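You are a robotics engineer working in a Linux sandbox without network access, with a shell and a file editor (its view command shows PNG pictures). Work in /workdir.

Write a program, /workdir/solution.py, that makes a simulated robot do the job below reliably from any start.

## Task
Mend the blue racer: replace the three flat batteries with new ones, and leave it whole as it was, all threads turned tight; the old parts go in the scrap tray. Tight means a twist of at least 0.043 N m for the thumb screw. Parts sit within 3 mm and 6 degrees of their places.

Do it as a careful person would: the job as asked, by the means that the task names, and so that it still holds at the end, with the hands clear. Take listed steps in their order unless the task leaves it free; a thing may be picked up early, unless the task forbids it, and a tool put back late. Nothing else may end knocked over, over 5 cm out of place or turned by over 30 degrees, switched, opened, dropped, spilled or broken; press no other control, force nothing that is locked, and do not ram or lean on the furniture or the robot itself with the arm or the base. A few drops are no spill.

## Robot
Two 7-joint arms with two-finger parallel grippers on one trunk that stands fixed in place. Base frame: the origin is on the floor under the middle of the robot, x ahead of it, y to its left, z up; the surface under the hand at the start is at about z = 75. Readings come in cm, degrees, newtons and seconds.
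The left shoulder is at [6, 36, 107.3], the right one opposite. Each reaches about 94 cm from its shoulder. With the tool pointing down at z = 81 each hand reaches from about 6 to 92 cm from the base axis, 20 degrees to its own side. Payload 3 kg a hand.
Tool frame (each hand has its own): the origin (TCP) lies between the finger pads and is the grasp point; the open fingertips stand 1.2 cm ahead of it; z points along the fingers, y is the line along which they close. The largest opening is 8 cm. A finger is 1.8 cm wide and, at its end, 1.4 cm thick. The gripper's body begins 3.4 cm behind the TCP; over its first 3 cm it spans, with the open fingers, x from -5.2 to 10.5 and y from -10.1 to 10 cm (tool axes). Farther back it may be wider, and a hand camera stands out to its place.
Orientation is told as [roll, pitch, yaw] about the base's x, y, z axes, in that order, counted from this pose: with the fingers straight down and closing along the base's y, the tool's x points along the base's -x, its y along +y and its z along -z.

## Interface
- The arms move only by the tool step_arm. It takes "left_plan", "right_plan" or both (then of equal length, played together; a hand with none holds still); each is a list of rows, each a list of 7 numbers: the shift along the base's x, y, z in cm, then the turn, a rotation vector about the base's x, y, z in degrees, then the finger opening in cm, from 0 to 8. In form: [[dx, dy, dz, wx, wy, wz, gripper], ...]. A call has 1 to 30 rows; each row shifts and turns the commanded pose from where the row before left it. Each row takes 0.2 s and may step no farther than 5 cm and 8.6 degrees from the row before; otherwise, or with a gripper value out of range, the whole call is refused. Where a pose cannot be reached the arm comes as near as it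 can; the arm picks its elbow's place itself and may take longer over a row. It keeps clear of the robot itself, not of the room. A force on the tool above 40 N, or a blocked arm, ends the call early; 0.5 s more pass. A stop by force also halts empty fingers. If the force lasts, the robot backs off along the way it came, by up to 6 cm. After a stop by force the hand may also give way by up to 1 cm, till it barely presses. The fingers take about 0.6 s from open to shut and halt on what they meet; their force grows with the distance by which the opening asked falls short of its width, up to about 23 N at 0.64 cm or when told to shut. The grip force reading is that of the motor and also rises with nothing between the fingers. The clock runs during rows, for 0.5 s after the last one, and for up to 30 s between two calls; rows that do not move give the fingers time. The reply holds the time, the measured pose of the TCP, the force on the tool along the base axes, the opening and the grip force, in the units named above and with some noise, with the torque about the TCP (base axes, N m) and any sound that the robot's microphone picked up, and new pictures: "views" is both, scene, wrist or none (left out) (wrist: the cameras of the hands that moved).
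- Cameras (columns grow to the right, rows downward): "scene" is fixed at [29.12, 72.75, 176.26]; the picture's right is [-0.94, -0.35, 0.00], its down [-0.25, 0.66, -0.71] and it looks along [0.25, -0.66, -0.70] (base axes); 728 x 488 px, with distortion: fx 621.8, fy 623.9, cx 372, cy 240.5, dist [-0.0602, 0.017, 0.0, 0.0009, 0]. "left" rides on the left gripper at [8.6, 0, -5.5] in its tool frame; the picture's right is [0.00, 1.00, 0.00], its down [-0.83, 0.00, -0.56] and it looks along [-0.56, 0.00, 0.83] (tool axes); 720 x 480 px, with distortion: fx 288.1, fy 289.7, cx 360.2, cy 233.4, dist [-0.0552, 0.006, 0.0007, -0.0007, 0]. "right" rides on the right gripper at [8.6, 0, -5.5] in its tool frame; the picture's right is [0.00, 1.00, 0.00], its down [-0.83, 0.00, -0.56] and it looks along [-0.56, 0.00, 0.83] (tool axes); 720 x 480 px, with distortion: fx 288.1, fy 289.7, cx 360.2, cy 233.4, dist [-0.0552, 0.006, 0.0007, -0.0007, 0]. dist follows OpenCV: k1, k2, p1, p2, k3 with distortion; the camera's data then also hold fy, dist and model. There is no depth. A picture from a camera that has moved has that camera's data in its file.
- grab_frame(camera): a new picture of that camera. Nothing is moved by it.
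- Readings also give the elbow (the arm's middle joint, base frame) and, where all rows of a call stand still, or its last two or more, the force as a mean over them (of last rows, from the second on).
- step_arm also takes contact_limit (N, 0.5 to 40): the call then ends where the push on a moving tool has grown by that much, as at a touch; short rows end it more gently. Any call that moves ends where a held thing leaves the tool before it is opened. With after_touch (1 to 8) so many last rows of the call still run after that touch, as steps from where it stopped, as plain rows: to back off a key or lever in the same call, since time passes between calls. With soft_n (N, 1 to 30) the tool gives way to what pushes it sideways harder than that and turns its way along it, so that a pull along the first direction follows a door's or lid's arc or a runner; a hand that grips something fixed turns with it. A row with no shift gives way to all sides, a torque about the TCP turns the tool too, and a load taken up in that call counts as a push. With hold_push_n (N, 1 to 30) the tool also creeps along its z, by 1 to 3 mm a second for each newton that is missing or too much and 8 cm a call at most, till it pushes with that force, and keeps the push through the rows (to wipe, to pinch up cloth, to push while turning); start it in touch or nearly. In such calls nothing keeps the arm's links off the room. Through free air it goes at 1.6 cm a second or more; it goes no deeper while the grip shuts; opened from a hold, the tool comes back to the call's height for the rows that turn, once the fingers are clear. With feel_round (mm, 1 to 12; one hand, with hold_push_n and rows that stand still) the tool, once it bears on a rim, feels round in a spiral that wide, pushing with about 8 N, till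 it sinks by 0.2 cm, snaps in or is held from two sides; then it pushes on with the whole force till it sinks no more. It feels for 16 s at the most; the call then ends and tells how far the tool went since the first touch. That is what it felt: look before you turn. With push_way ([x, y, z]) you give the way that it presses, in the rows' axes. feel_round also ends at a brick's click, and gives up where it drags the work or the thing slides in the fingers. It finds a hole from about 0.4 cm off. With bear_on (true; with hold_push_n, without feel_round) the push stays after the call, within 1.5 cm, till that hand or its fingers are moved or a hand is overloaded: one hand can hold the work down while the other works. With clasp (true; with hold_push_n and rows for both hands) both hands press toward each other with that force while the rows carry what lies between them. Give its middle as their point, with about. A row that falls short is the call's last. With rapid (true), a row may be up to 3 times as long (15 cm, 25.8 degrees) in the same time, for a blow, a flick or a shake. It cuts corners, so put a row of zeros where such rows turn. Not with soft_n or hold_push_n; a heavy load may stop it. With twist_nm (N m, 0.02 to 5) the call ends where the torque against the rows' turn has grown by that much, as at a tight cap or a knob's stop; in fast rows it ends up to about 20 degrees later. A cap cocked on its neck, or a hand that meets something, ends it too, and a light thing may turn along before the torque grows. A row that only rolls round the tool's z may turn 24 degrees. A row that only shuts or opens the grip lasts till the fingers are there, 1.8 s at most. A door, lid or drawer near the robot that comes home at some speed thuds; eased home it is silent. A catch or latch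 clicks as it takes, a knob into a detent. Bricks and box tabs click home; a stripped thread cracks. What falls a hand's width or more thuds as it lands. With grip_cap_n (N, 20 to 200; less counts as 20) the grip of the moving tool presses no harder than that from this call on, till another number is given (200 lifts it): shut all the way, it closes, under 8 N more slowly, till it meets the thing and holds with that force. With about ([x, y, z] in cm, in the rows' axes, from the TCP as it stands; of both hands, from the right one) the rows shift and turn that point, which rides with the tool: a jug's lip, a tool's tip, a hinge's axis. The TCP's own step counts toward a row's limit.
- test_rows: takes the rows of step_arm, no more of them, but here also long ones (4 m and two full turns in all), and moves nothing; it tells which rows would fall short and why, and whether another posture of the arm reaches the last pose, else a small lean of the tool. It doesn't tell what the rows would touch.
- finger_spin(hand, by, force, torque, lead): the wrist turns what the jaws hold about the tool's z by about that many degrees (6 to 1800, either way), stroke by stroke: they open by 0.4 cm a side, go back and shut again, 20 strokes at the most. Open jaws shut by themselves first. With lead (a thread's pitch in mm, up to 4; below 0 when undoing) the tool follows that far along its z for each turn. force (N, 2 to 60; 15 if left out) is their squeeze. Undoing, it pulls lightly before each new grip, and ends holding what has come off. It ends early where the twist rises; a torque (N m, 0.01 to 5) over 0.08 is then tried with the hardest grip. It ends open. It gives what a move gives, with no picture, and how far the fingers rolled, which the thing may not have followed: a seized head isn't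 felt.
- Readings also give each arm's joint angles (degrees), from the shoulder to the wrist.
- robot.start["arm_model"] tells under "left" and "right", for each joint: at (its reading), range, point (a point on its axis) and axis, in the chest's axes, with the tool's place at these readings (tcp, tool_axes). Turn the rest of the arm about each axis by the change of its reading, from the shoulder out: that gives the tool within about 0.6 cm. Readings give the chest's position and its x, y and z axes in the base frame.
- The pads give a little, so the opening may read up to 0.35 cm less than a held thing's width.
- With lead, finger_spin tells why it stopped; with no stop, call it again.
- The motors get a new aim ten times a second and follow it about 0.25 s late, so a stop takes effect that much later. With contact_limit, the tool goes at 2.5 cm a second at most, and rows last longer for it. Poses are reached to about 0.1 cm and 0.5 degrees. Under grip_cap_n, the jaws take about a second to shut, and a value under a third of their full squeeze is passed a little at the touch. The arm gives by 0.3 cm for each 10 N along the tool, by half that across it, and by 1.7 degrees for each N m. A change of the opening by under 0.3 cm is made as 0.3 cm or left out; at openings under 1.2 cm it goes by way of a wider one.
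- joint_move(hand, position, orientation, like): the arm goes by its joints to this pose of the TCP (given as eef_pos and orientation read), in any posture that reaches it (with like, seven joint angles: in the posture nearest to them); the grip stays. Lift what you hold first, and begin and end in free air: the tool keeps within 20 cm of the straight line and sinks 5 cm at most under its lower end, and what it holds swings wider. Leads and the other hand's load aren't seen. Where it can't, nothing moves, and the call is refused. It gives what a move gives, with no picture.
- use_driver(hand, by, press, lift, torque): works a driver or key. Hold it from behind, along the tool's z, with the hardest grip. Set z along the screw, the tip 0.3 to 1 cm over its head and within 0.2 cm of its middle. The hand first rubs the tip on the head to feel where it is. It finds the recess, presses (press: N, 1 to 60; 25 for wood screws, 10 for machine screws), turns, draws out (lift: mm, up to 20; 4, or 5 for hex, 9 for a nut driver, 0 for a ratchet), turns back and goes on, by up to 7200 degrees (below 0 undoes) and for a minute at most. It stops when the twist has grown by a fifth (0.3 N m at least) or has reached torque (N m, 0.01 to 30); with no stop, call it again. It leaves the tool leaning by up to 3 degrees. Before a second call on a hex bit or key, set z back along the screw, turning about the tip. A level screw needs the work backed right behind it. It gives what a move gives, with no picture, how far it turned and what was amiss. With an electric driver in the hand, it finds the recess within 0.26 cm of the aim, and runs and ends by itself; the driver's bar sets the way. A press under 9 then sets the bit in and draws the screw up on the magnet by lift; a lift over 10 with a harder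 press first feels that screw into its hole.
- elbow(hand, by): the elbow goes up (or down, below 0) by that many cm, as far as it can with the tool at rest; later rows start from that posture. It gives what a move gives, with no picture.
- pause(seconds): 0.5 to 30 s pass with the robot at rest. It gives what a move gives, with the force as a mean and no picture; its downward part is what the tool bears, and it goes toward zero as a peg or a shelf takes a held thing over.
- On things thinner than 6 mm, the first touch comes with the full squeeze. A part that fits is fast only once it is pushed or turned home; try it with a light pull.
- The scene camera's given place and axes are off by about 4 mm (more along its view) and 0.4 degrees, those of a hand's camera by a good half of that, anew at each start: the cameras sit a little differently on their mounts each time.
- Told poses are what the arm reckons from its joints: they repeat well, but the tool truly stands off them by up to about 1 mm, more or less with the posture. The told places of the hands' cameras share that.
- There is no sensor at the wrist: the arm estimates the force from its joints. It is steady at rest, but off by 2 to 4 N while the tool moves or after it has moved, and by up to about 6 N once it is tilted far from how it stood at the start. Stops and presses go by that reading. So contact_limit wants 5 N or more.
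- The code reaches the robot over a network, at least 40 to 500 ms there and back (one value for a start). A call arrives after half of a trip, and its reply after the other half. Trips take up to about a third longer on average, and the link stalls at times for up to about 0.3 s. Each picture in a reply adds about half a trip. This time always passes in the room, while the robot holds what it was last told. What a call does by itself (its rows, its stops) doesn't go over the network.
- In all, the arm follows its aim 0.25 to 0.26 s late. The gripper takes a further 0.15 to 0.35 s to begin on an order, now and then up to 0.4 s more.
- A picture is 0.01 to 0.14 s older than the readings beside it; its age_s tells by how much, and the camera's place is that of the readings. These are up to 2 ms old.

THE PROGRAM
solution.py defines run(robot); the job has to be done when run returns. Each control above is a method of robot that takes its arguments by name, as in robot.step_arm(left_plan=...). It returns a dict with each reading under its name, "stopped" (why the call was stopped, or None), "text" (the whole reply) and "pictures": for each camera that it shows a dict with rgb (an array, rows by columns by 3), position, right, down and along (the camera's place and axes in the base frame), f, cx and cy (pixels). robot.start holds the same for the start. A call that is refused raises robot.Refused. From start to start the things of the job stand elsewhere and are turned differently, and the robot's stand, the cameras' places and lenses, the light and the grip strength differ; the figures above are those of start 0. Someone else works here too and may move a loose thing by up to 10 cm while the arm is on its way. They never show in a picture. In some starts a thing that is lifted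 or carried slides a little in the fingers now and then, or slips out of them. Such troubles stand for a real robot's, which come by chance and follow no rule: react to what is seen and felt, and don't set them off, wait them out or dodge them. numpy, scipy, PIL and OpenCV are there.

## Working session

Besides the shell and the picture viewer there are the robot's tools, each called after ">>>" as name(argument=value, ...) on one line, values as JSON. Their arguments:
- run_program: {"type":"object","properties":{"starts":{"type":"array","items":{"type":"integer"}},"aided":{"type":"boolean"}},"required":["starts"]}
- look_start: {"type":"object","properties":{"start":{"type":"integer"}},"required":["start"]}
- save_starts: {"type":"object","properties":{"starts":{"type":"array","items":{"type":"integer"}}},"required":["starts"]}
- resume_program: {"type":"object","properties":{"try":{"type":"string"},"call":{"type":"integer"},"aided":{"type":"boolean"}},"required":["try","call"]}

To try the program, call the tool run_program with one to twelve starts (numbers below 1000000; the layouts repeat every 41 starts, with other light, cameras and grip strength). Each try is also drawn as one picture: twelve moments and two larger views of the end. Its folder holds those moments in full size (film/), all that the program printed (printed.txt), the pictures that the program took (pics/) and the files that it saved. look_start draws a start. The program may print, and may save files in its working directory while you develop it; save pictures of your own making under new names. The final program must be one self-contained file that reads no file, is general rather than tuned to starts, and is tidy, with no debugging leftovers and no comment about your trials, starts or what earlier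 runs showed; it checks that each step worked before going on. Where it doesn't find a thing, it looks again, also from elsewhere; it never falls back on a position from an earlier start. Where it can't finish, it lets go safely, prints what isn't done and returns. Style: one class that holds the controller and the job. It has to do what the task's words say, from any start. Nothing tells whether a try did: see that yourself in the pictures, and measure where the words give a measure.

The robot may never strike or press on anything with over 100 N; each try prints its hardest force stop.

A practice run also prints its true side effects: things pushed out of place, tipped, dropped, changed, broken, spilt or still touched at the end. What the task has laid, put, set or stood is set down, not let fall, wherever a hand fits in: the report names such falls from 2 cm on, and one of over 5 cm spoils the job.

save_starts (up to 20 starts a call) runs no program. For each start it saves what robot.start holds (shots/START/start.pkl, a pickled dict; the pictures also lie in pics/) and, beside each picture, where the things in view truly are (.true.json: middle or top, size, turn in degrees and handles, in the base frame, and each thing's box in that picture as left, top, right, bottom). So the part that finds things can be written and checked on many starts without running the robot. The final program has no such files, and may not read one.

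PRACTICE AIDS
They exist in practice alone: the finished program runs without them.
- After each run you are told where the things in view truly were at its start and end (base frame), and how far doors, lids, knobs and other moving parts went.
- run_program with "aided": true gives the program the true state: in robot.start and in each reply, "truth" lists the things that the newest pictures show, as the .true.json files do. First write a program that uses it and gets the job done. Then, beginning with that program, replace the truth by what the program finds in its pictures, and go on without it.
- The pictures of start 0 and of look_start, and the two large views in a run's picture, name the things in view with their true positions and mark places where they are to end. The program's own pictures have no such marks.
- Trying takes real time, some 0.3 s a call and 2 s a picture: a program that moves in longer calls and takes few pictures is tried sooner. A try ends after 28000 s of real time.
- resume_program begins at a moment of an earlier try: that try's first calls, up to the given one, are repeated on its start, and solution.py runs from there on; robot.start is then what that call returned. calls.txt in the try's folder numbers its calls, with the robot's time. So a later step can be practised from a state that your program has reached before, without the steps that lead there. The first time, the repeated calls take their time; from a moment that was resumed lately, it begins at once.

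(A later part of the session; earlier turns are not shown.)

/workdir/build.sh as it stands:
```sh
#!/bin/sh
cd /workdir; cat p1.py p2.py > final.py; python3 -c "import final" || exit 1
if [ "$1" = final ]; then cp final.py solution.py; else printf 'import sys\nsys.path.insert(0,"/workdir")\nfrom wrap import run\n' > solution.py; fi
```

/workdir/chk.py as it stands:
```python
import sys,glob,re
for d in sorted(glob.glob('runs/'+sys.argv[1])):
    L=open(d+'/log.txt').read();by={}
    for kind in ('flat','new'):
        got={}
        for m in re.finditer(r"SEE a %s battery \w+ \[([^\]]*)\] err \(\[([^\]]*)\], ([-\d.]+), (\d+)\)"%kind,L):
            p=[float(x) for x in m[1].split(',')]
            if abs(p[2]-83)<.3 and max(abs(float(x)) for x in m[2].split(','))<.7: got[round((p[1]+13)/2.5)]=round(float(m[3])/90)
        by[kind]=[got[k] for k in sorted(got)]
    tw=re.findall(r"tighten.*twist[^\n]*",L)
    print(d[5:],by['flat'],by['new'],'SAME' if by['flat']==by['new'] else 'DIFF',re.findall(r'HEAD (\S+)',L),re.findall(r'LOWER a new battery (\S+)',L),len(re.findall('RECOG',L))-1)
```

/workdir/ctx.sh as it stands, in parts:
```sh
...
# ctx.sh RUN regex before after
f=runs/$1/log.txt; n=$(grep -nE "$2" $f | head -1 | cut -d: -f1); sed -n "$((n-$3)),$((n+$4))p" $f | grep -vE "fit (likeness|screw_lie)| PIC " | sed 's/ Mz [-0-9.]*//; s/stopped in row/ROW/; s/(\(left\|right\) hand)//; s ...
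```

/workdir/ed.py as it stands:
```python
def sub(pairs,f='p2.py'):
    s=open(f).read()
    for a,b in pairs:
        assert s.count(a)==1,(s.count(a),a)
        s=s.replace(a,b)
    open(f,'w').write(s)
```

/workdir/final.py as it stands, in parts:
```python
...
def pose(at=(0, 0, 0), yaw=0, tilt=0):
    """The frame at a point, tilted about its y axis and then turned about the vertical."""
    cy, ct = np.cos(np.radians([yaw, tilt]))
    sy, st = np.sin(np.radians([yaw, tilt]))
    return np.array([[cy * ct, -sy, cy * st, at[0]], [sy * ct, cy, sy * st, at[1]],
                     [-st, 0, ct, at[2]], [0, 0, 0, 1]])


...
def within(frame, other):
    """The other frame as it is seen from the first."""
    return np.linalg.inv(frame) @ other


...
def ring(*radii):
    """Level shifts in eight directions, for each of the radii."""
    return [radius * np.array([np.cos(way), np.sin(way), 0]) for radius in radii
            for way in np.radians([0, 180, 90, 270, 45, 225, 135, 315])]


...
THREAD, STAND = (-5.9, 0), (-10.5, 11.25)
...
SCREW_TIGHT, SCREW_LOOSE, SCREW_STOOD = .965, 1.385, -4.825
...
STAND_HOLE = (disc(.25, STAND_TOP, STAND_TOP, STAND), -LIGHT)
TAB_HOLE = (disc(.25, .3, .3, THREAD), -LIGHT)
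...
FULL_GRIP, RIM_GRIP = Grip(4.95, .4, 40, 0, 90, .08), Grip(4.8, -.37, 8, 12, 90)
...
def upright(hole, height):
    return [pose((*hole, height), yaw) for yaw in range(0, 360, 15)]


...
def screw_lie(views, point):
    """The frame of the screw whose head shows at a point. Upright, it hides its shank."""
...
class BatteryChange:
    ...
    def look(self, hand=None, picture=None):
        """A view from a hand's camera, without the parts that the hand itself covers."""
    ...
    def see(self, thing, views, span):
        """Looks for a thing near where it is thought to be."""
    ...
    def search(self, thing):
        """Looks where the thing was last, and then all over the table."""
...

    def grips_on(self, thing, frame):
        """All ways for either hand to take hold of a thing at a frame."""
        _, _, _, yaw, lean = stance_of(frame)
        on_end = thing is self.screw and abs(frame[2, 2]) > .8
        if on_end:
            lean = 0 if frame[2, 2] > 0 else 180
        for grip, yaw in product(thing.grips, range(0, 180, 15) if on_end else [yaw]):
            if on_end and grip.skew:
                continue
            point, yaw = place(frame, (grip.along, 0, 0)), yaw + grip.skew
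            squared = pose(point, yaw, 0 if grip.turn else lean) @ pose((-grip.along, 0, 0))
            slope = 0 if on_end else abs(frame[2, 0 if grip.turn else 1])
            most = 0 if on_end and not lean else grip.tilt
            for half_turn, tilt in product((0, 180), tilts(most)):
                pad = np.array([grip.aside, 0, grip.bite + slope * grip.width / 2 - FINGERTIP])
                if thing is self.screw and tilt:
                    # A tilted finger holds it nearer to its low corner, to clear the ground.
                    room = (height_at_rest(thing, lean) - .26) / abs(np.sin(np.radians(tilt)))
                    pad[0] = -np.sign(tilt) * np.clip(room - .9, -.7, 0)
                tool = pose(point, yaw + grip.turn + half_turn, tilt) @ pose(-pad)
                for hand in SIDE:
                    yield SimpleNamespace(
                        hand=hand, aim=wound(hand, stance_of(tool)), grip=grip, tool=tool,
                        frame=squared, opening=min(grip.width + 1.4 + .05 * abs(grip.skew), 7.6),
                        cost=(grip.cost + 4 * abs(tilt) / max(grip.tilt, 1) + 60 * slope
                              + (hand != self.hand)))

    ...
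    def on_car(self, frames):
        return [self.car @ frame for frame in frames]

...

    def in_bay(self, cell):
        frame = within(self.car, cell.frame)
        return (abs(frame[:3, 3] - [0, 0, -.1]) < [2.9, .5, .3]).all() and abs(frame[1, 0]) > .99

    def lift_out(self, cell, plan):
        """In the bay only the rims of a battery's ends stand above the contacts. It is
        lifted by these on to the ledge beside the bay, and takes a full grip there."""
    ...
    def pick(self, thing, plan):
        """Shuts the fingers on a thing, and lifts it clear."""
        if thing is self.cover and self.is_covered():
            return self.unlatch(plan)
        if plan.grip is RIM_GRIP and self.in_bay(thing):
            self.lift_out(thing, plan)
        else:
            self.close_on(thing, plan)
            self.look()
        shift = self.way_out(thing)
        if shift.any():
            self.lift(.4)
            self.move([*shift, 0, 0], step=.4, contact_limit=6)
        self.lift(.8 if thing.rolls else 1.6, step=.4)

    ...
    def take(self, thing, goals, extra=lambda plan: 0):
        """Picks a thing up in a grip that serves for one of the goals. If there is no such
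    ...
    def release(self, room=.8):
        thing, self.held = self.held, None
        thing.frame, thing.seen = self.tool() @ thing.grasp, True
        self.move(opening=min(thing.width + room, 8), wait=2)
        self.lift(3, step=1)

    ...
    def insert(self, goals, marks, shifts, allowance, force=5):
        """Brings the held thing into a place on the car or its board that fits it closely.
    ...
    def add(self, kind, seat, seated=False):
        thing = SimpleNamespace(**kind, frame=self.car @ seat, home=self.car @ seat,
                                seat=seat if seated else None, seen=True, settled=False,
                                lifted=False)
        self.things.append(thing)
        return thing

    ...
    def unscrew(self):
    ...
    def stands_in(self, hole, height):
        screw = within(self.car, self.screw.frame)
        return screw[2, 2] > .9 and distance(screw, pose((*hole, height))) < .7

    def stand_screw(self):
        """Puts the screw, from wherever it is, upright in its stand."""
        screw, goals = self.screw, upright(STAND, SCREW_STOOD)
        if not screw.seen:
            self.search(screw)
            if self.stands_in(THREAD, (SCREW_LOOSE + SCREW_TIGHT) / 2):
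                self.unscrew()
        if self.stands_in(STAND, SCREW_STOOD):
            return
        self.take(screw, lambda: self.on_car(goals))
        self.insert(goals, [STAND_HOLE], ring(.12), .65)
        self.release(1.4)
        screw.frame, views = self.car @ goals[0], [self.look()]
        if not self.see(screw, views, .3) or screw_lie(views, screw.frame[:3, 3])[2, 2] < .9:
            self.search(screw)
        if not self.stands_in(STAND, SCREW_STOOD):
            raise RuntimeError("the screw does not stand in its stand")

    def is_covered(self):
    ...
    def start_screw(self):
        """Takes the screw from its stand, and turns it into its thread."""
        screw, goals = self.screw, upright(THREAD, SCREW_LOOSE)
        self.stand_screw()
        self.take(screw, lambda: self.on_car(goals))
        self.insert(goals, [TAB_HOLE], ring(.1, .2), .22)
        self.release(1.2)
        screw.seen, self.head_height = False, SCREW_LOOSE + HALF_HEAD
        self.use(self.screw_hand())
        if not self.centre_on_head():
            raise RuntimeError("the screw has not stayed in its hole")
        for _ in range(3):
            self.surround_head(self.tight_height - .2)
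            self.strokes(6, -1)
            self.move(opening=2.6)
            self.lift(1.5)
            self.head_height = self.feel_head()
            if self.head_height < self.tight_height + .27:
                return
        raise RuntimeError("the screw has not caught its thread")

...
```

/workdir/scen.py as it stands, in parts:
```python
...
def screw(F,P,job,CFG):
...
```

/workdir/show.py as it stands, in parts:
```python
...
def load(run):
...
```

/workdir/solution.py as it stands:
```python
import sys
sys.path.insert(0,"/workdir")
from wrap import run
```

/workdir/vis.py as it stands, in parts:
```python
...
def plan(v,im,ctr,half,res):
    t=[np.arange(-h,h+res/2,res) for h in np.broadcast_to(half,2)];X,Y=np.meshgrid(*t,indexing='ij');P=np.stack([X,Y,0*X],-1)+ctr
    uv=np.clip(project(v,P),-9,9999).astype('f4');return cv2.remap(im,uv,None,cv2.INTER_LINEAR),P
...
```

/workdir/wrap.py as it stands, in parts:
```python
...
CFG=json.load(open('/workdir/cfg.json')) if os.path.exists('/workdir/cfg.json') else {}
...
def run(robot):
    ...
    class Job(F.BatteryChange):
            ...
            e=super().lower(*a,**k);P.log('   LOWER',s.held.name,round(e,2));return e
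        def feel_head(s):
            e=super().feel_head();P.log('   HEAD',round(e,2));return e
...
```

```bash
cd /workdir && cat > t22.py <<'EOF'
import pickle,sys,glob,numpy as np
sys.path.insert(0,'/workdir')
for d in sorted(glob.glob(sys.argv[1])):
    views,fits=pickle.load(open(d+'/fits.pkl','rb'))
    last=None
    for v in views:
        if v is None: continue
        c=[t for t in v.truth if t['name']=='fresh battery' and t['centre'][2]>82 ]
        cov=[t for t in v.truth if t['name']=='cell cover']
        if len(c)==3 and 'refit_cover' in v.st or len(c)==3 and 'insert' in v.st and cov and cov[0]['centre'][2]>80: last=(v.call,[(t['centre'],t['yaw']) for t in c])
    print(d[5:],last)
EOF
python3 t22.py 'runs/060*'; sed -n '/STEP 9/,/STEP 12/p' runs/060_start302/log.txt | grep -E "SEE|touch|LOWER|CAR|GRASP" | sed 's/ Mz [-0-9.]*//; s/stopped in row/ROW/; s/  */ /g; s/, /,/g; s/ j \[.*//' | cut -c1-120
```

```text
060_start102 (459, [([73.4, 9.4, 83.0], -90.0), ([73.4, 7.0, 83.0], 90.0), ([73.4, 4.5, 83.0], -90.0)])
060_start103 (452, [([78.2, -0.5, 83.0], -90.0), ([78.2, -5.6, 83.0], -90.0), ([78.2, -3.1, 83.0], 90.0)])
060_start104 (431, [([78.4, -0.5, 83.0], -89.0), ([78.3, -5.5, 83.0], -92.0), ([78.3, -3.0, 83.0], 89.0)])
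060_start105 (448, [([63.4, 14.6, 83.0], -90.0), ([63.4, 12.1, 83.0], 90.0), ([63.4, 9.5, 83.0], -90.0)])
060_start106 (453, [([68.4, 4.5, 83.0], -90.0), ([68.4, -0.5, 83.0], -90.0), ([68.4, 1.9, 83.0], 90.0)])
060_start107 (446, [([68.3, -0.5, 83.0], -91.0), ([68.3, -5.6, 83.0], -90.0), ([68.3, -3.0, 83.0], 90.0)])
060_start108 (463, [([78.2, 7.1, 83.0], 90.0), ([78.3, 4.5, 83.0], -90.0), ([78.3, 9.6, 83.0], -90.0)])
060_start109 (451, [([73.4, -5.6, 83.0], -90.0), ([73.4, -10.6, 83.0], -89.0), ([73.4, -8.1, 83.0], 89.0)])
060_start110 (446, [([73.4, 4.4, 83.0], -90.0), ([73.4, -0.6, 83.0], -90.0), ([73.4, 1.9, 83.0], 90.0)])
060_start111 (460, [([73.3, 9.5, 83.0], -91.0), ([73.3, 7.1, 83.0], 90.0), ([73.3, 4.5, 83.0], -90.0)])
060_start301 (452, [([63.4, 9.5, 83.0], -90.0), ([63.4, 4.4, 83.0], -90.0), ([63.4, 7.0, 83.0], 90.0)])
060_start302 (712, [([78.3, 14.6, 83.0], -90.0), ([78.3, 12.0, 83.0], 90.0), ([78.3, 9.5, 83.0], -90.0)])
 SEE a new battery True [69.32,-8.62,77.77,-1.19,-0.0] err ([0.12,-0.12,0.07],-90.0,0)
 SEE a new battery True [69.28,-8.69,77.77,-0.19,-0.0] err ([0.08,-0.19,0.07],-90.0,0)
 GRASP a new battery [0.01,-0.08,-0.79,90.0,-0.01] err ([-0.01,-0.21,0.06],-90.0,0)
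 GRASP a new battery [0.01,-0.07,-0.81,90.01,-0.02] err ([0.02,-0.04,0.17],90.0,1)
 CAR True [78.41,12.03,83.17,89.98,-0.0]
 GRASP a new battery [0.01,-0.07,-0.85,90.02,-0.03] err ([0.07,-0.01,0.19],90.0,1)
 CAR True [78.41,12.01,83.17,89.98,-0.0]
c361 661.8 l touch<lower<insert [78.48,11.97,84.78] [0.1,0.0,90.0] Fz 0.2 w 4.96
 LOWER a new battery 0.1
 SEE a new battery True [78.36,12.42,83.07,179.17,0.0] err ([-0.04,0.32,-0.23],92.0,13)
c366 671.4 l touch<press<fill [78.54,12.02,85.16] [0.1,0.0,90.0] Fz 0.8 w 0.0
 SEE a new battery True [69.27,-12.52,77.77,-1.68,-0.0] err ([0.07,-0.22,0.07],-90.0,0)
 SEE a new battery True [69.27,-12.53,77.77,-1.42,-0.0] err ([0.07,-0.24,0.07],-90.0,0)
 GRASP a new battery [0.03,-0.08,-0.81,90.0,0.0] err ([-0.03,-0.27,0.07],-90.0,0)
 GRASP a new battery [0.03,-0.08,-0.79,90.08,0.09] err ([0.07,-0.16,0.09],-89.0,0)
 CAR True [78.47,11.91,83.17,89.98,-0.0]
 GRASP a new battery [0.03,-0.08,-0.84,90.15,0.2] err ([0.06,-0.15,-0.02],-89.0,0)
 CAR True [78.45,11.94,83.17,89.98,-0.0]
c396 717.4 l touch<lower<insert [78.45,9.47,84.61] [0.3,-0.1,-90.0] Fz 0.0 w 4.96
 LOWER a new battery -0.06
 SEE a new battery True [78.41,9.25,83.07,-0.62,-0.0] err ([0.11,-0.35,0.07],-91.0,22)
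c401 727.5 l touch<press<fill [78.38,9.44,84.97] [0.3,-0.1,-90.0] Fz 0.0 w 0.0
 SEE a new battery True [69.28,-4.8,77.77,-1.37,-0.0] err ([0.08,-0.11,0.07],-90.0,0)
 SEE a new battery True [69.33,-4.82,77.77,-2.28,-0.0] err ([0.13,-0.12,0.07],-90.0,0)
 GRASP a new battery [0.04,-0.09,-0.81,89.99,0.02] err ([0.02,-0.17,0.05],-90.0,1)
 GRASP a new battery [0.04,-0.08,-0.91,90.04,0.06] err ([0.0,-0.19,-0.04],-88.0,5)
 CAR True [78.45,11.98,83.17,89.98,-0.0]
 GRASP a new battery [0.04,-0.08,-0.91,90.04,0.06] err ([0.05,-0.22,-0.05],-88.0,5)
 CAR True [78.45,12.02,83.17,89.98,-0.0]
c429 767.5 l touch<lower<insert [78.44,14.55,84.6] [0.2,0.1,-90.2] Fz -1.0 w 4.96
 LOWER a new battery -0.14
 SEE a new battery True [78.4,14.31,83.07,0.44,-0.0] err ([0.1,-0.29,0.07],-89.0,23)
c434 777.5 l touch<press<fill [78.37,14.53,84.97] [0.2,0.1,-90.2] Fz -0.4 w 0.0
```

```bash
cd /workdir && cp p2.py p2_v5.py && cat > e1.py <<'EOF'
import sys; sys.path.insert(0,'/workdir')
from ed import sub
sub([
('''        frame = within(self.car, cell.frame)
        return (abs(frame[:3, 3] - [0, 0, -.1]) < [2.9, .5, .3]).all() and abs(frame[1, 0]) > .99
''','''        """Tells whether a battery lies in a slot, be it with one end up on a contact."""
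        frame = within(self.car, cell.frame)
        return (abs(frame[:3, 3]) < [2.9, .5, .45]).all() and abs(frame[1, 0]) > .96
'''),
('''        screw, goals = self.screw, upright(STAND, SCREW_STOOD)
        if not screw.seen:
            self.search(screw)
            if self.stands_in(THREAD, (SCREW_LOOSE + SCREW_TIGHT) / 2):
                self.unscrew()
        if self.stands_in(STAND, SCREW_STOOD):
            return
        self.take(screw, lambda: self.on_car(goals))
        self.insert(goals, [STAND_HOLE], ring(.12), .65)
        self.release(1.4)
        screw.frame, views = self.car @ goals[0], [self.look()]
        if not self.see(screw, views, .3) or screw_lie(views, screw.frame[:3, 3])[2, 2] < .9:
            self.search(screw)
        if not self.stands_in(STAND, SCREW_STOOD):
            raise RuntimeError("the screw does not stand in its stand")
''','''        screw, goals = self.screw, upright(STAND, SCREW_STOOD)
        if not screw.seen:
            self.search(screw)
            if self.stands_in(THREAD, (SCREW_LOOSE + SCREW_TIGHT) / 2):
                self.unscrew()
        if not self.stands_in(STAND, SCREW_STOOD):
            self.take(screw, lambda: self.on_car(goals))
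            self.insert(goals, [STAND_HOLE], ring(.12), .65)
            self.release(1.4)
            screw.frame, views = self.car @ goals[0], [self.look()]
            if not self.see(screw, views, .3) or screw_lie(views, screw.frame[:3, 3])[2, 2] < .9:
                self.search(screw)
        if not self.stands_in(STAND, SCREW_STOOD):
            raise RuntimeError("the screw does not stand in its stand")
        screw.frame = self.car @ goals[0]
'''),
('''self.insert(goals, [TAB_HOLE], ring(.1, .2), .22)''','''self.insert(goals, [TAB_HOLE], ring(.1, .2, .3), .22)'''),
], f='p2.py')
sub([
('''        def feel_head(s):''','''        def insert(s,goals,*a,**k):
            done=s.__dict__.setdefault('canted',set())
            if CFG.get('cant') and s.held.rolls and s.step_no not in done:
                done.add(s.step_no);goals=[g@F.pose((CFG['cant'],0,0)) for g in goals]
            return super().insert(goals,*a,**k)
        def feel_head(s):'''),
], f='wrap.py')
EOF
python3 e1.py && ./build.sh && echo '{"cant":0.16}' > cfg.json && sed -n '/def stands_in/,/def is_covered/p' final.py | head -8
```

```text
    def stands_in(self, hole, height):
        screw = within(self.car, self.screw.frame)
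        return screw[2, 2] > .9 and distance(screw, pose((*hole, height))) < .7

    def stand_screw(self):
        """Puts the screw, from wherever it is, upright in its stand."""
        screw, goals = self.screw, upright(STAND, SCREW_STOOD)
        if not screw.seen:
```

>>> run_program(starts=[112,113,114,115,116,117], aided=true)

```text
start 112: the program ran to its end; ended at 1318 s after 561 calls; force stops 0; side effects: none; picture: runs/062_start112/film.png
truly, at the start (base frame, cm): fresh battery middle [69.3, -14.7, 77.7], turned -90.0 degrees; fresh battery middle [69.3, -18.5, 77.7], turned -90.0 degrees; fresh battery middle [69.3, -22.3, 77.7], turned -90.0 degrees; cell cover middle [78.3, 1.1, 83.6], turned -90.0 degrees; thumb screw middle [78.3, -3.9, 83.5], turned -90.0 degrees; rally scrap top [70.5, 22.7, 76.8], turned -90.0 degrees; scrap tray middle [70.5, 22.7, 77.9], turned -90.0 degrees; blue racer middle [78.3, 1.8, 80.5], turned -90.0 degrees; battery job board middle [75.5, 2.0, 78.6], turned -90.0 degrees
truly, at the end (base frame, cm): cell cover middle [78.3, 1.0, 83.6], turned -90.0 degrees; thumb screw middle [78.2, -4.0, 83.5], turned -36.0 degrees; flat battery middle [70.8, 22.6, 77.5], turned 180.0 degrees; flat battery middle [72.6, 22.7, 77.5], turned 0.0 degrees; rally scrap top [70.6, 22.6, 76.8], turned -90.0 degrees
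truly, parts that move: test button slides from 0 (shut) to 3 (open) mm: -0 at the start, -0 to -0 on the way, -0 at the end; tester spring slides from 0 (shut) to 3 (open) mm: -0 at the start, -0 to -0 on the way, -0 at the end; tester needle turns from 0 (shut) to 85 (open) degrees: 0 at the start, 0 to 0 on the way, 0 at the end; charger switch slides from 0 (shut) to 14 (open) mm: 0 at the start, 0 to 0 on the way, 0 at the end; green box lid turns from 0 (shut) to 115 (open) degrees: -0 at the start, -0 to -0 on the way, -0 at the end
c394 a new battery does not lie in its slot
c559 The racer is mended.
t 1317.5 MB 269

start 113: the program ran to its end; ended at 1173 s after 507 calls; force stops 0; side effects: none; picture: runs/062_start113/film.png
truly, at the start (base frame, cm): fresh battery middle [59.3, -9.7, 77.7], turned -90.0 degrees; fresh battery middle [59.3, -13.5, 77.7], turned -90.0 degrees; fresh battery middle [59.3, -17.3, 77.7], turned -90.0 degrees; cell cover middle [68.3, 6.1, 83.6], turned -90.0 degrees; thumb screw middle [68.3, 1.1, 83.5], turned -90.0 degrees; rally scrap top [60.5, 27.7, 76.8], turned -90.0 degrees; scrap tray middle [60.5, 27.7, 77.9], turned -90.0 degrees; blue racer middle [68.3, 6.8, 80.5], turned -90.0 degrees; blue racer leaflet middle [92.6, -15.1, 88.3], turned -89.0 degrees; battery job board middle [65.5, 7.0, 78.6], turned -90.0 degrees
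truly, at the end (base frame, cm): cell cover middle [68.3, 6.0, 83.6], turned -90.0 degrees; thumb screw middle [68.3, 1.0, 83.5], turned -47.0 degrees; flat battery middle [61.9, 27.6, 77.5], turned -179.0 degrees; scrap tray middle [60.6, 27.7, 77.9], turned -90.0 degrees
truly, parts that move: test button slides from 0 (shut) to 3 (open) mm: -0 at the start, -0 to -0 on the way, -0 at the end; tester spring slides from 0 (shut) to 3 (open) mm: -0 at the start, -0 to -0 on the way, -0 at the end; tester needle turns from 0 (shut) to 85 (open) degrees: 0 at the start, 0 to 0 on the way, 0 at the end; green box lid turns from 0 (shut) to 115 (open) degrees: -0 at the start, -0 to -0 on the way, -0 at the end; charger switch slides from 0 (shut) to 14 (open) mm: 0 at the start, 0 to 0 on the way, 0 at the end; front charger spring slides from 0 (shut) to 3 (open) mm: -0 at the start, -0 to -0 on the way, -0 at the end
c505 The racer is mended.
t 1173.0 MB 245

start 114: the program ran to its end; ended at 1161 s after 620 calls; force stops 0; side effects: none; picture: runs/062_start114/film.png
truly, at the start (base frame, cm): fresh battery middle [59.3, -19.7, 77.7], turned -90.0 degrees; fresh battery middle [59.3, -23.5, 77.7], turned -90.0 degrees; fresh battery middle [59.3, -27.3, 77.7], turned -90.0 degrees; cell cover middle [68.3, -3.9, 83.6], turned -90.0 degrees; thumb screw middle [68.3, -8.9, 83.5], turned -90.0 degrees; rally scrap top [60.5, 17.7, 76.8], turned -90.0 degrees; scrap tray middle [60.5, 17.7, 77.9], turned -90.0 degrees; blue racer middle [68.3, -3.2, 80.5], turned -90.0 degrees; battery job board middle [65.5, -3.0, 78.6], turned -90.0 degrees; screwdriver middle [84.2, 21.3, 75.8], turned -70.0 degrees; test button middle [90.0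, 7.0, 77.0], slid to -0.0 (shut 0.0, open 0.3)
truly, at the end (base frame, cm): cell cover middle [68.3, -4.0, 83.6], turned -90.0 degrees; thumb screw middle [68.3, -8.9, 83.5], turned -11.0 degrees; flat battery middle [61.7, 17.7, 77.5], turned -180.0 degrees; flat battery middle [59.5, 17.7, 77.5], turned 0.0 degrees; flat battery middle [57.8, 17.7, 77.5], turned -178.0 degrees; rally scrap top [60.5, 17.7, 76.8], turned -90.0 degrees; scrap tray middle [60.5, 17.7, 77.9], turned -90.0 degrees
truly, parts that move: test button slides from 0 (shut) to 3 (open) mm: -0 at the start, -0 to -0 on the way, -0 at the end; tester spring slides from 0 (shut) to 3 (open) mm: -0 at the start, -0 to -0 on the way, -0 at the end; tester needle turns from 0 (shut) to 85 (open) degrees: 0 at the start, 0 to 0 on the way, 0 at the end; green box lid turns from 0 (shut) to 115 (open) degrees: -0 at the start, -0 to -0 on the way, -0 at the end; charger switch slides from 0 (shut) to 14 (open) mm: 0 at the start, 0 to 0 on the way, 0 at the end
c379 a new battery does not lie in its slot
c476 a new battery does not lie in its slot
c618 The racer is mended.
t 1161.0 MB 291

start 115: the program ran to its end; ended at 1057 s after 561 calls; force stops 0; side effects: none; picture: runs/062_start115/film.png
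truly, at the start (base frame, cm): fresh battery middle [54.3, -9.7, 77.7], turned -90.0 degrees; fresh battery middle [54.3, -13.5, 77.7], turned -90.0 degrees; fresh battery middle [54.3, -17.3, 77.7], turned -90.0 degrees; cell cover middle [63.3, 6.1, 83.6], turned -90.0 degrees; thumb screw middle [63.3, 1.1, 83.5], turned -90.0 degrees; rally scrap top [55.5, 27.7, 76.8], turned -90.0 degrees; blue racer leaflet middle [85.1, -10.2, 88.3], turned -91.0 degrees; blue racer middle [63.3, 6.8, 80.5], turned -90.0 degrees; scrap tray middle [55.5, 27.7, 77.9], turned -90.0 degrees; battery job board middle [60.5, 7.0, 78.6], turned -90.0 degrees; screwdriver middle [79.2, 31.3, 75.8], turned -70.0 degrees; test button middle [85.0, 17.0, 77.0], slid to -0.0 (shut 0.0, open 0.3)
truly, at the end (base frame, cm): cell cover middle [63.3, 6.1, 83.6], turned -90.0 degrees; thumb screw middle [63.3, 1.2, 83.5], turned -42.0 degrees; flat battery middle [56.2, 27.7, 77.5], turned 0.0 degrees; flat battery middle [54.7, 27.7, 77.5], turned 180.0 degrees; flat battery middle [52.7, 27.7, 77.5], turned 1.0 degrees; rally scrap top [55.5, 27.7, 76.8], turned -90.0 degrees; scrap tray middle [55.5, 27.7, 77.9], turned -90.0 degrees
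truly, parts that move: test button slides from 0 (shut) to 3 (open) mm: -0 at the start, -0 to -0 on the way, -0 at the end; tester spring slides from 0 (shut) to 3 (open) mm: -0 at the start, -0 to -0 on the way, -0 at the end; tester needle turns from 0 (shut) to 85 (open) degrees: 0 at the start, 0 to 0 on the way, 0 at the end; charger switch slides from 0 (shut) to 14 (open) mm: 0 at the start, 0 to 0 on the way, 0 at the end; green box lid turns from 0 (shut) to 115 (open) degrees: -0 at the start, -0 to -0 on the way, -0 at the end
c383 a new battery does not lie in its slot
c559 The racer is mended.
t 1056.6 MB 275

start 116: the program ran to its end; ended at 1069 s after 498 calls; force stops 0; side effects: none; picture: runs/062_start116/film.png
truly, at the start (base frame, cm): fresh battery middle [64.3, -19.7, 77.7], turned -90.0 degrees; fresh battery middle [64.3, -23.5, 77.7], turned -90.0 degrees; fresh battery middle [64.3, -27.3, 77.7], turned -90.0 degrees; cell cover middle [73.3, -3.9, 83.6], turned -90.0 degrees; thumb screw middle [73.3, -8.9, 83.5], turned -90.0 degrees; rally scrap top [65.5, 17.7, 76.8], turned -90.0 degrees; scrap tray middle [65.5, 17.7, 77.9], turned -90.0 degrees; blue racer middle [73.3, -3.2, 80.5], turned -90.0 degrees; battery job board middle [70.5, -3.0, 78.6], turned -90.0 degrees
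truly, at the end (base frame, cm): cell cover middle [73.3, -4.0, 83.6], turned -90.0 degrees; thumb screw middle [73.3, -9.0, 83.5], turned -28.0 degrees; flat battery middle [64.8, 17.8, 77.5], turned -180.0 degrees; flat battery middle [67.1, 17.9, 77.5], turned -1.0 degrees; flat battery middle [63.2, 17.9, 77.5], turned -178.0 degrees; rally scrap top [65.6, 17.8, 76.8], turned -90.0 degrees
truly, parts that move: test button slides from 0 (shut) to 3 (open) mm: -0 at the start, -0 to -0 on the way, -0 at the end; tester spring slides from 0 (shut) to 3 (open) mm: -0 at the start, -0 to -0 on the way, -0 at the end; green box lid turns from 0 (shut) to 115 (open) degrees: -0 at the start, -0 to -0 on the way, -0 at the end; charger switch slides from 0 (shut) to 14 (open) mm: 0 at the start, 0 to 0 on the way, 0 at the end; tester needle turns from 0 (shut) to 85 (open) degrees: 0 at the start, 0 to 0 on the way, 0 at the end
c496 The racer is mended.
t 1068.4 MB 245

start 117: the program ran to its end; ended at 1222 s after 683 calls; force stops 0; side effects: none; picture: runs/062_start117/film.png
truly, at the start (base frame, cm): fresh battery middle [69.3, -14.7, 77.7], turned -90.0 degrees; fresh battery middle [69.3, -18.5, 77.7], turned -90.0 degrees; fresh battery middle [69.3, -22.3, 77.7], turned -90.0 degrees; cell cover middle [78.3, 1.1, 83.6], turned -90.0 degrees; thumb screw middle [78.3, -3.9, 83.5], turned -90.0 degrees; rally scrap top [70.5, 22.7, 76.8], turned -90.0 degrees; scrap tray middle [70.5, 22.7, 77.9], turned -90.0 degrees; blue racer middle [78.3, 1.8, 80.5], turned -90.0 degrees
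truly, at the end (base frame, cm): cell cover middle [78.4, 1.0, 83.6], turned -89.0 degrees; thumb screw middle [78.4, -4.0, 83.5], turned -16.0 degrees; flat battery middle [67.6, 22.7, 77.5], turned 0.0 degrees; flat battery middle [71.8, 22.6, 77.5], turned 1.0 degrees; flat battery middle [69.3, 22.6, 77.5], turned 2.0 degrees; rally scrap top [70.6, 22.6, 76.8], turned -90.0 degrees
truly, parts that move: test button slides from 0 (shut) to 3 (open) mm: -0 at the start, -0 to -0 on the way, -0 at the end; tester spring slides from 0 (shut) to 3 (open) mm: -0 at the start, -0 to -0 on the way, -0 at the end; tester needle turns from 0 (shut) to 85 (open) degrees: 0 at the start, 0 to 0 on the way, 0 at the end; charger switch slides from 0 (shut) to 14 (open) mm: 0 at the start, 0 to 0 on the way, 0 at the end; green box lid turns from 0 (shut) to 115 (open) degrees: -0 at the start, -0 to -0 on the way, -0 at the end; front charger spring slides from 0 (shut) to 3 (open) mm: -0 at the start, -0 to -0 on the way, -0 at the end
c381 a new battery does not lie in its slot
c422 a new battery does not lie in its slot
c460 a new battery does not lie in its slot
c536 a new battery does not lie in its slot
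c681 The racer is mended.
t 1222.2 MB 294
```

```bash
cd /workdir && rm cfg.json; python3 t22.py 'runs/062*'; python3 chk.py '062*' | cut -c1-90; for d in runs/062*; do echo == $d; sed -n '/STEP 9/,/STEP 12/p' $d/log.txt | grep -E "touch<press|LOWER|PRINT|RECOG|close_on<lift" | sed 's/ Mz [-0-9.]*//; s/stopped in row/ROW/; s/  */ /g; s/, /,/g; s/ j \[.*//; s/ a new battery//' | awk '/touch<press/{split($5,a,","); printf "press %s ", a[3]; next} /close_on/{printf "lift_out w%s ", $NF; next} {printf "%s | ", substr($0,1,46)} END{print ""}'; done
```

```text
062_start112 (514, [([78.3, 4.5, 83.0], -90.0), ([78.3, -0.6, 83.0], -90.0), ([78.3, 1.9, 83.0], 90.0)])
062_start113 (456, [([68.4, 9.5, 83.0], -90.0), ([68.4, 7.0, 83.0], 90.0), ([68.4, 4.5, 83.0], -89.0)])
062_start114 (570, [([68.3, -0.6, 83.0], -90.0), ([68.3, -5.5, 83.0], -90.0), ([68.3, -3.1, 83.0], 90.0)])
062_start115 (511, [([63.3, 9.5, 83.0], -90.0), ([63.3, 4.5, 83.0], -89.0), ([63.2, 7.1, 83.0], 91.0)])
062_start116 (447, [([73.3, -0.5, 83.0], -90.0), ([73.3, -5.6, 83.0], -89.0), ([73.3, -3.0, 83.0], 89.0)])
062_start117 (638, [([78.4, 4.5, 83.0], -89.0), ([78.4, -0.5, 83.0], -90.0), ([78.4, 2.0, 83.0], 90.0)])
062_start112 [-1, 1, -1] [-1, 1, -1] SAME ['1.33', '1.76', '1.43', '1.34'] ['0.27', '0.26'
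062_start113 [-1, 1, -1] [-1, 1, -1] SAME ['1.35', '1.75', '1.45', '1.38'] ['-0.14', '-0.0
062_start114 [-1, 1, -1] [-1, 1, -1] SAME ['1.37', '1.8', '1.46', '1.38'] ['-0.12', '-0.15
062_start115 [-1, 1, -1] [-1, 1, -1] SAME ['1.35', '1.78', '1.43', '1.35'] ['-0.12', '-0.0
062_start116 [-1, 1, -1] [-1, 1, -1] SAME ['1.36', '1.78', '1.45', '1.33'] ['0.02', '-0.06
062_start117 [-1, 1, -1] [-1, 1, -1] SAME ['1.36', '1.78', '1.45', '1.36'] ['-0.14', '-0.1
== runs/062_start112
 LOWER 0.27 |  LOWER 0.26 |  LOWER 0.0 | press 84.99]  LOWER -0.12 | press 85.38] PRINT c394 does not lie in its slot |  RECOGNISE 19 0.77 [-2,0,0,-91,-5] err [0.14,0 |  LOWER -0.31 | press 84.95]  LOWER 0.1 | press 85.0] 
== runs/062_start113
 LOWER -0.14 | press 84.99]  LOWER -0.06 | press 84.97]  LOWER -0.17 | press 84.99] 
== runs/062_start114
 LOWER -0.12 | press 84.89]  LOWER -0.15 | press 85.31] PRINT c379 does not lie in its slot |  RECOGNISE 19 0.54 [-3,0,0,-91,-4] err [0.07,- |  RECOGNISE 7 0.54 [-3,0,0,-91,-8] err [0.02,-0 |  RECOGNISE 19 0.76 [-3,0,0,-92,-7] err [0.19,- | lift_out w4.93 lift_out w4.97  LOWER 0.04 | press 84.9]  LOWER -0.08 | press 85.33] PRINT c476 does not lie in its slot |  RECOGNISE 19 0.74 [3,0,0,-92,-11] err [0.13,- | lift_out w4.97 lift_out w4.97  LOWER -0.04 | press 84.91] 
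== runs/062_start115
 LOWER -0.12 | press 84.95]  LOWER -0.07 | press 85.36] PRINT c383 does not lie in its slot |  RECOGNISE 19 0.72 [-3,0,0,-92,-5] err [0.15,- | lift_out w4.92 lift_out w4.96  LOWER 0.05 | press 84.97]  LOWER -0.08 | press 84.94] 
== runs/062_start116
 LOWER 0.02 | press 84.9]  LOWER -0.06 | press 84.9]  LOWER -0.25 | press 84.91] 
== runs/062_start117
 LOWER -0.14 | press 84.92]  LOWER -0.13 | PRINT c381 does not lie in its slot |  RECOGNISE 19 0.88 [-2,0,0,-90,-6] err [-0.03, |  LOWER -0.17 | press 85.34] PRINT c422 does not lie in its slot |  RECOGNISE 19 0.79 [-2,0,0,-90,-5] err [0.01,- |  LOWER -0.16 | press 85.35] PRINT c460 does not lie in its slot |  RECOGNISE 19 0.90 [-2,0,0,-91,-5] err [-0.01, |  LOWER -0.39 | press 84.94]  LOWER 0.25 |  LOWER 0.07 | press 85.42] PRINT c536 does not lie in its slot |  RECOGNISE 19 0.72 [3,0,0,-90,-10] err [-0.06, | lift_out w4.95 lift_out w4.97  LOWER 0.05 | press 84.95] 
```

```bash
cd /workdir && sed -n '/STEP 10/,/STEP 11/p' runs/062_start117/log.txt | grep -E "touch|LOWER|PRINT|RECOG|close_on|PLAN|GRASP|CAR|SEE" | sed 's/ Mz [-0-9.]*//; s/stopped in row/ROW/; s/  */ /g; s/, /,/g; s/ j \[.*//; s/ a new battery//' | cut -c1-110
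```

```text
 PLAN right [69.45,-18.55,78.53,89.99,0.0] cost 0.7 (0.4,90,0.08,0)
 SEE True [69.34,-18.53,77.73,0.61,0.0] err ([0.14,-0.03,0.03],-90.0,0)
 SEE True [69.3,-18.5,77.73,0.79,0.0] err ([0.1,-0.0,0.03],-90.0,0)
c366 634.2 r close_on<pick<take [69.38,-18.51,78.56] [0.1,-0.2,90.7] Fz 0.0 w 4.95
 GRASP [0.01,0.08,-0.82,-90.05,0.05] err ([0.0,0.01,0.04],-90.0,0)
 GRASP [0.01,0.07,-0.85,-90.08,0.06] err ([0.0,-0.01,0.04],-90.0,4)
 CAR True [78.34,1.82,83.13,90.49,0.0]
 GRASP [0.0,0.07,-0.92,-90.07,0.02] err ([0.01,0.05,0.02],-90.0,4)
 CAR True [78.35,1.83,83.13,90.49,0.0]
c378 649.9 r touch<lower<insert [78.5,-0.77,84.58] [0.3,-3.8,90.8] Fz -0.2 w 4.95
 LOWER -0.13
 SEE False [78.29,-0.67,83.03,0.49,0.0] err ([-0.11,-0.17,-0.27],-93.0,34)
PRINT c381 does not lie in its slot
 RECOGNISE 19 0.88 [-2,0,0,-90,-6] err [-0.03,-0.03,0.13]
 PLAN right [78.45,-0.59,84.32,90.54,-4.0] cost 19.6 (0.05,90,0.08,0)
 SEE True [78.33,-0.57,83.42,1.62,-6.03] err ([-0.07,-0.07,0.13],-93.0,34)
 SEE True [78.32,-0.62,83.42,1.98,-6.03] err ([-0.08,-0.12,0.13],-93.0,34)
c406 693.7 r close_on<pick<take [78.34,-0.74,84.4] [0.0,-4.1,91.7] Fz 7.0 w 5.29
 GRASP [0.05,0.08,-0.98,-90.0,0.0] err ([-0.04,-0.12,0.12],-93.0,34)
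 GRASP [0.05,0.08,-0.93,-90.0,-0.02] err ([-0.04,-0.17,0.24],-93.0,36)
 CAR True [78.36,1.81,83.13,90.49,0.0]
 GRASP [0.05,0.07,-0.96,-89.97,-0.06] err ([-0.03,-0.17,0.28],-93.0,36)
 CAR True [78.3,1.81,83.13,90.49,0.0]
c416 705.5 r touch<lower<insert [78.42,-0.76,84.57] [0.0,-1.7,90.7] Fz 0.7 w 4.95
 LOWER -0.17
 SEE True [78.36,-0.16,83.03,1.04,0.0] err ([0.06,0.34,-0.27],-94.0,34)
c421 716.2 r touch<press<fill [78.32,-0.73,85.34] [-0.2,-1.8,90.8] Fz 1.0 w 0.0
PRINT c422 does not lie in its slot
 RECOGNISE 19 0.79 [-2,0,0,-90,-5] err [0.01,-0.03,0.11]
 PLAN right [78.39,-0.56,84.34,90.33,-2.0] cost 16.5 (0.05,90,0.08,0)
 SEE True [78.33,-0.57,83.41,1.67,-5.19] err ([0.03,-0.07,0.11],-94.0,38)
 SEE True [78.32,-0.6,83.41,2.09,-5.19] err ([0.01,-0.09,0.12],-94.0,38)
c443 754.6 r close_on<pick<take [78.34,-0.63,84.35] [0.0,-1.9,91.8] Fz 0.6 w 5.29
 GRASP [0.0,0.08,-0.94,-90.0,-0.0] err ([-0.04,-0.09,0.11],-93.0,34)
 GRASP [0.0,0.08,-0.96,-89.98,-0.04] err ([-0.05,-0.1,0.25],-93.0,33)
 CAR True [78.28,1.81,83.13,90.49,0.0]
 GRASP [0.0,0.07,-0.94,-89.97,-0.07] err ([0.04,-0.12,0.25],-93.0,33)
 CAR True [78.28,1.81,83.13,90.49,0.0]
c454 767.1 r touch<lower<insert [78.31,-0.71,84.57] [0.0,-2.0,90.5] Fz 2.4 w 4.95
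 LOWER -0.16
 SEE True [78.37,-0.25,83.03,1.25,0.0] err ([0.07,0.36,-0.27],-94.0,34)
c459 776.6 r touch<press<fill [78.22,-0.7,85.35] [-0.1,-1.9,90.4] Fz 0.1 w 0.0
PRINT c460 does not lie in its slot
 RECOGNISE 19 0.90 [-2,0,0,-91,-5] err [-0.01,-0.03,0.11]
 PLAN right [78.37,-0.66,84.32,89.91,-2.0] cost 16.1 (0.05,90,0.08,0)
 SEE True [78.26,-0.67,83.4,1.2,-5.46] err ([-0.04,-0.07,0.11],-94.0,34)
 SEE True [78.25,-0.7,83.4,1.8,-5.46] err ([-0.05,-0.1,0.11],-94.0,34)
c481 815.9 r close_on<pick<take [78.34,-0.74,84.36] [0.0,-2.0,91.1] Fz 2.9 w 5.29
 GRASP [-0.09,0.09,-1.04,-89.98,0.02] err ([0.05,-0.29,0.32],-90.0,42)
 GRASP [-0.09,0.09,-1.04,-89.98,0.02] err ([-0.1,-0.33,0.51],-90.0,43)
 CAR True [78.38,1.83,83.13,90.49,0.0]
 GRASP [-0.11,0.09,-1.3,-90.06,0.09] err ([0.01,-0.35,0.36],-90.0,41)
 CAR True [78.34,1.76,83.13,90.49,0.0]
c493 829.3 r touch<lower<insert [78.34,-0.7,84.7] [0.0,-1.8,90.6] Fz 0.6 w 4.81
 LOWER -0.39
 SEE True [78.35,-0.41,83.03,0.26,0.0] err ([0.05,0.09,0.03],-90.0,45)
c498 839.9 r touch<press<fill [78.32,-0.71,84.94] [-0.2,-2.2,90.7] Fz 0.3 w 0.0
```

```bash
cd /workdir && grep -n "in_bay" p2.py wrap.py scen.py faults.py; cat > e2.py <<'EOF'
import sys; sys.path.insert(0,'/workdir')
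from ed import sub
sub([
('''    def in_bay(self, cell):
        """Tells whether a battery lies in a slot, be it with one end up on a contact."""
        frame = within(self.car, cell.frame)
        return (abs(frame[:3, 3]) < [2.9, .5, .45]).all() and abs(frame[1, 0]) > .96

''',''),
('''    def grips_on(self, thing, frame):
''','''    def in_bay(self, frame):
        """Tells whether a battery lies in a slot, be it with one end up on a contact."""
        local = within(self.car, frame)
        return (abs(local[:3, 3]) < [2.9, .5, .48]).all() and abs(local[1, 0]) > .96

    def grips_on(self, thing, frame):
'''),
('''        for grip, yaw in product(thing.grips, range(0, 180, 15) if on_end else [yaw]):
''','''        grips = [RIM_GRIP] if thing.rolls and self.in_bay(frame) else thing.grips
        for grip, yaw in product(grips, range(0, 180, 15) if on_end else [yaw]):
'''),
('''if plan.grip is RIM_GRIP and self.in_bay(thing):''','''if plan.grip is RIM_GRIP and self.in_bay(thing.frame):'''),
], f='p2.py')
EOF
python3 e2.py && ./build.sh && echo '{"cant":0.17}' > cfg.json; grep -n "in_bay" final.py
```

```text
p2.py:810:    def in_bay(self, cell):
p2.py:844:        if plan.grip is RIM_GRIP and self.in_bay(thing):
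954:    def in_bay(self, frame):
965:        grips = [RIM_GRIP] if thing.rolls and self.in_bay(frame) else thing.grips
1150:        if plan.grip is RIM_GRIP and self.in_bay(thing.frame):
```

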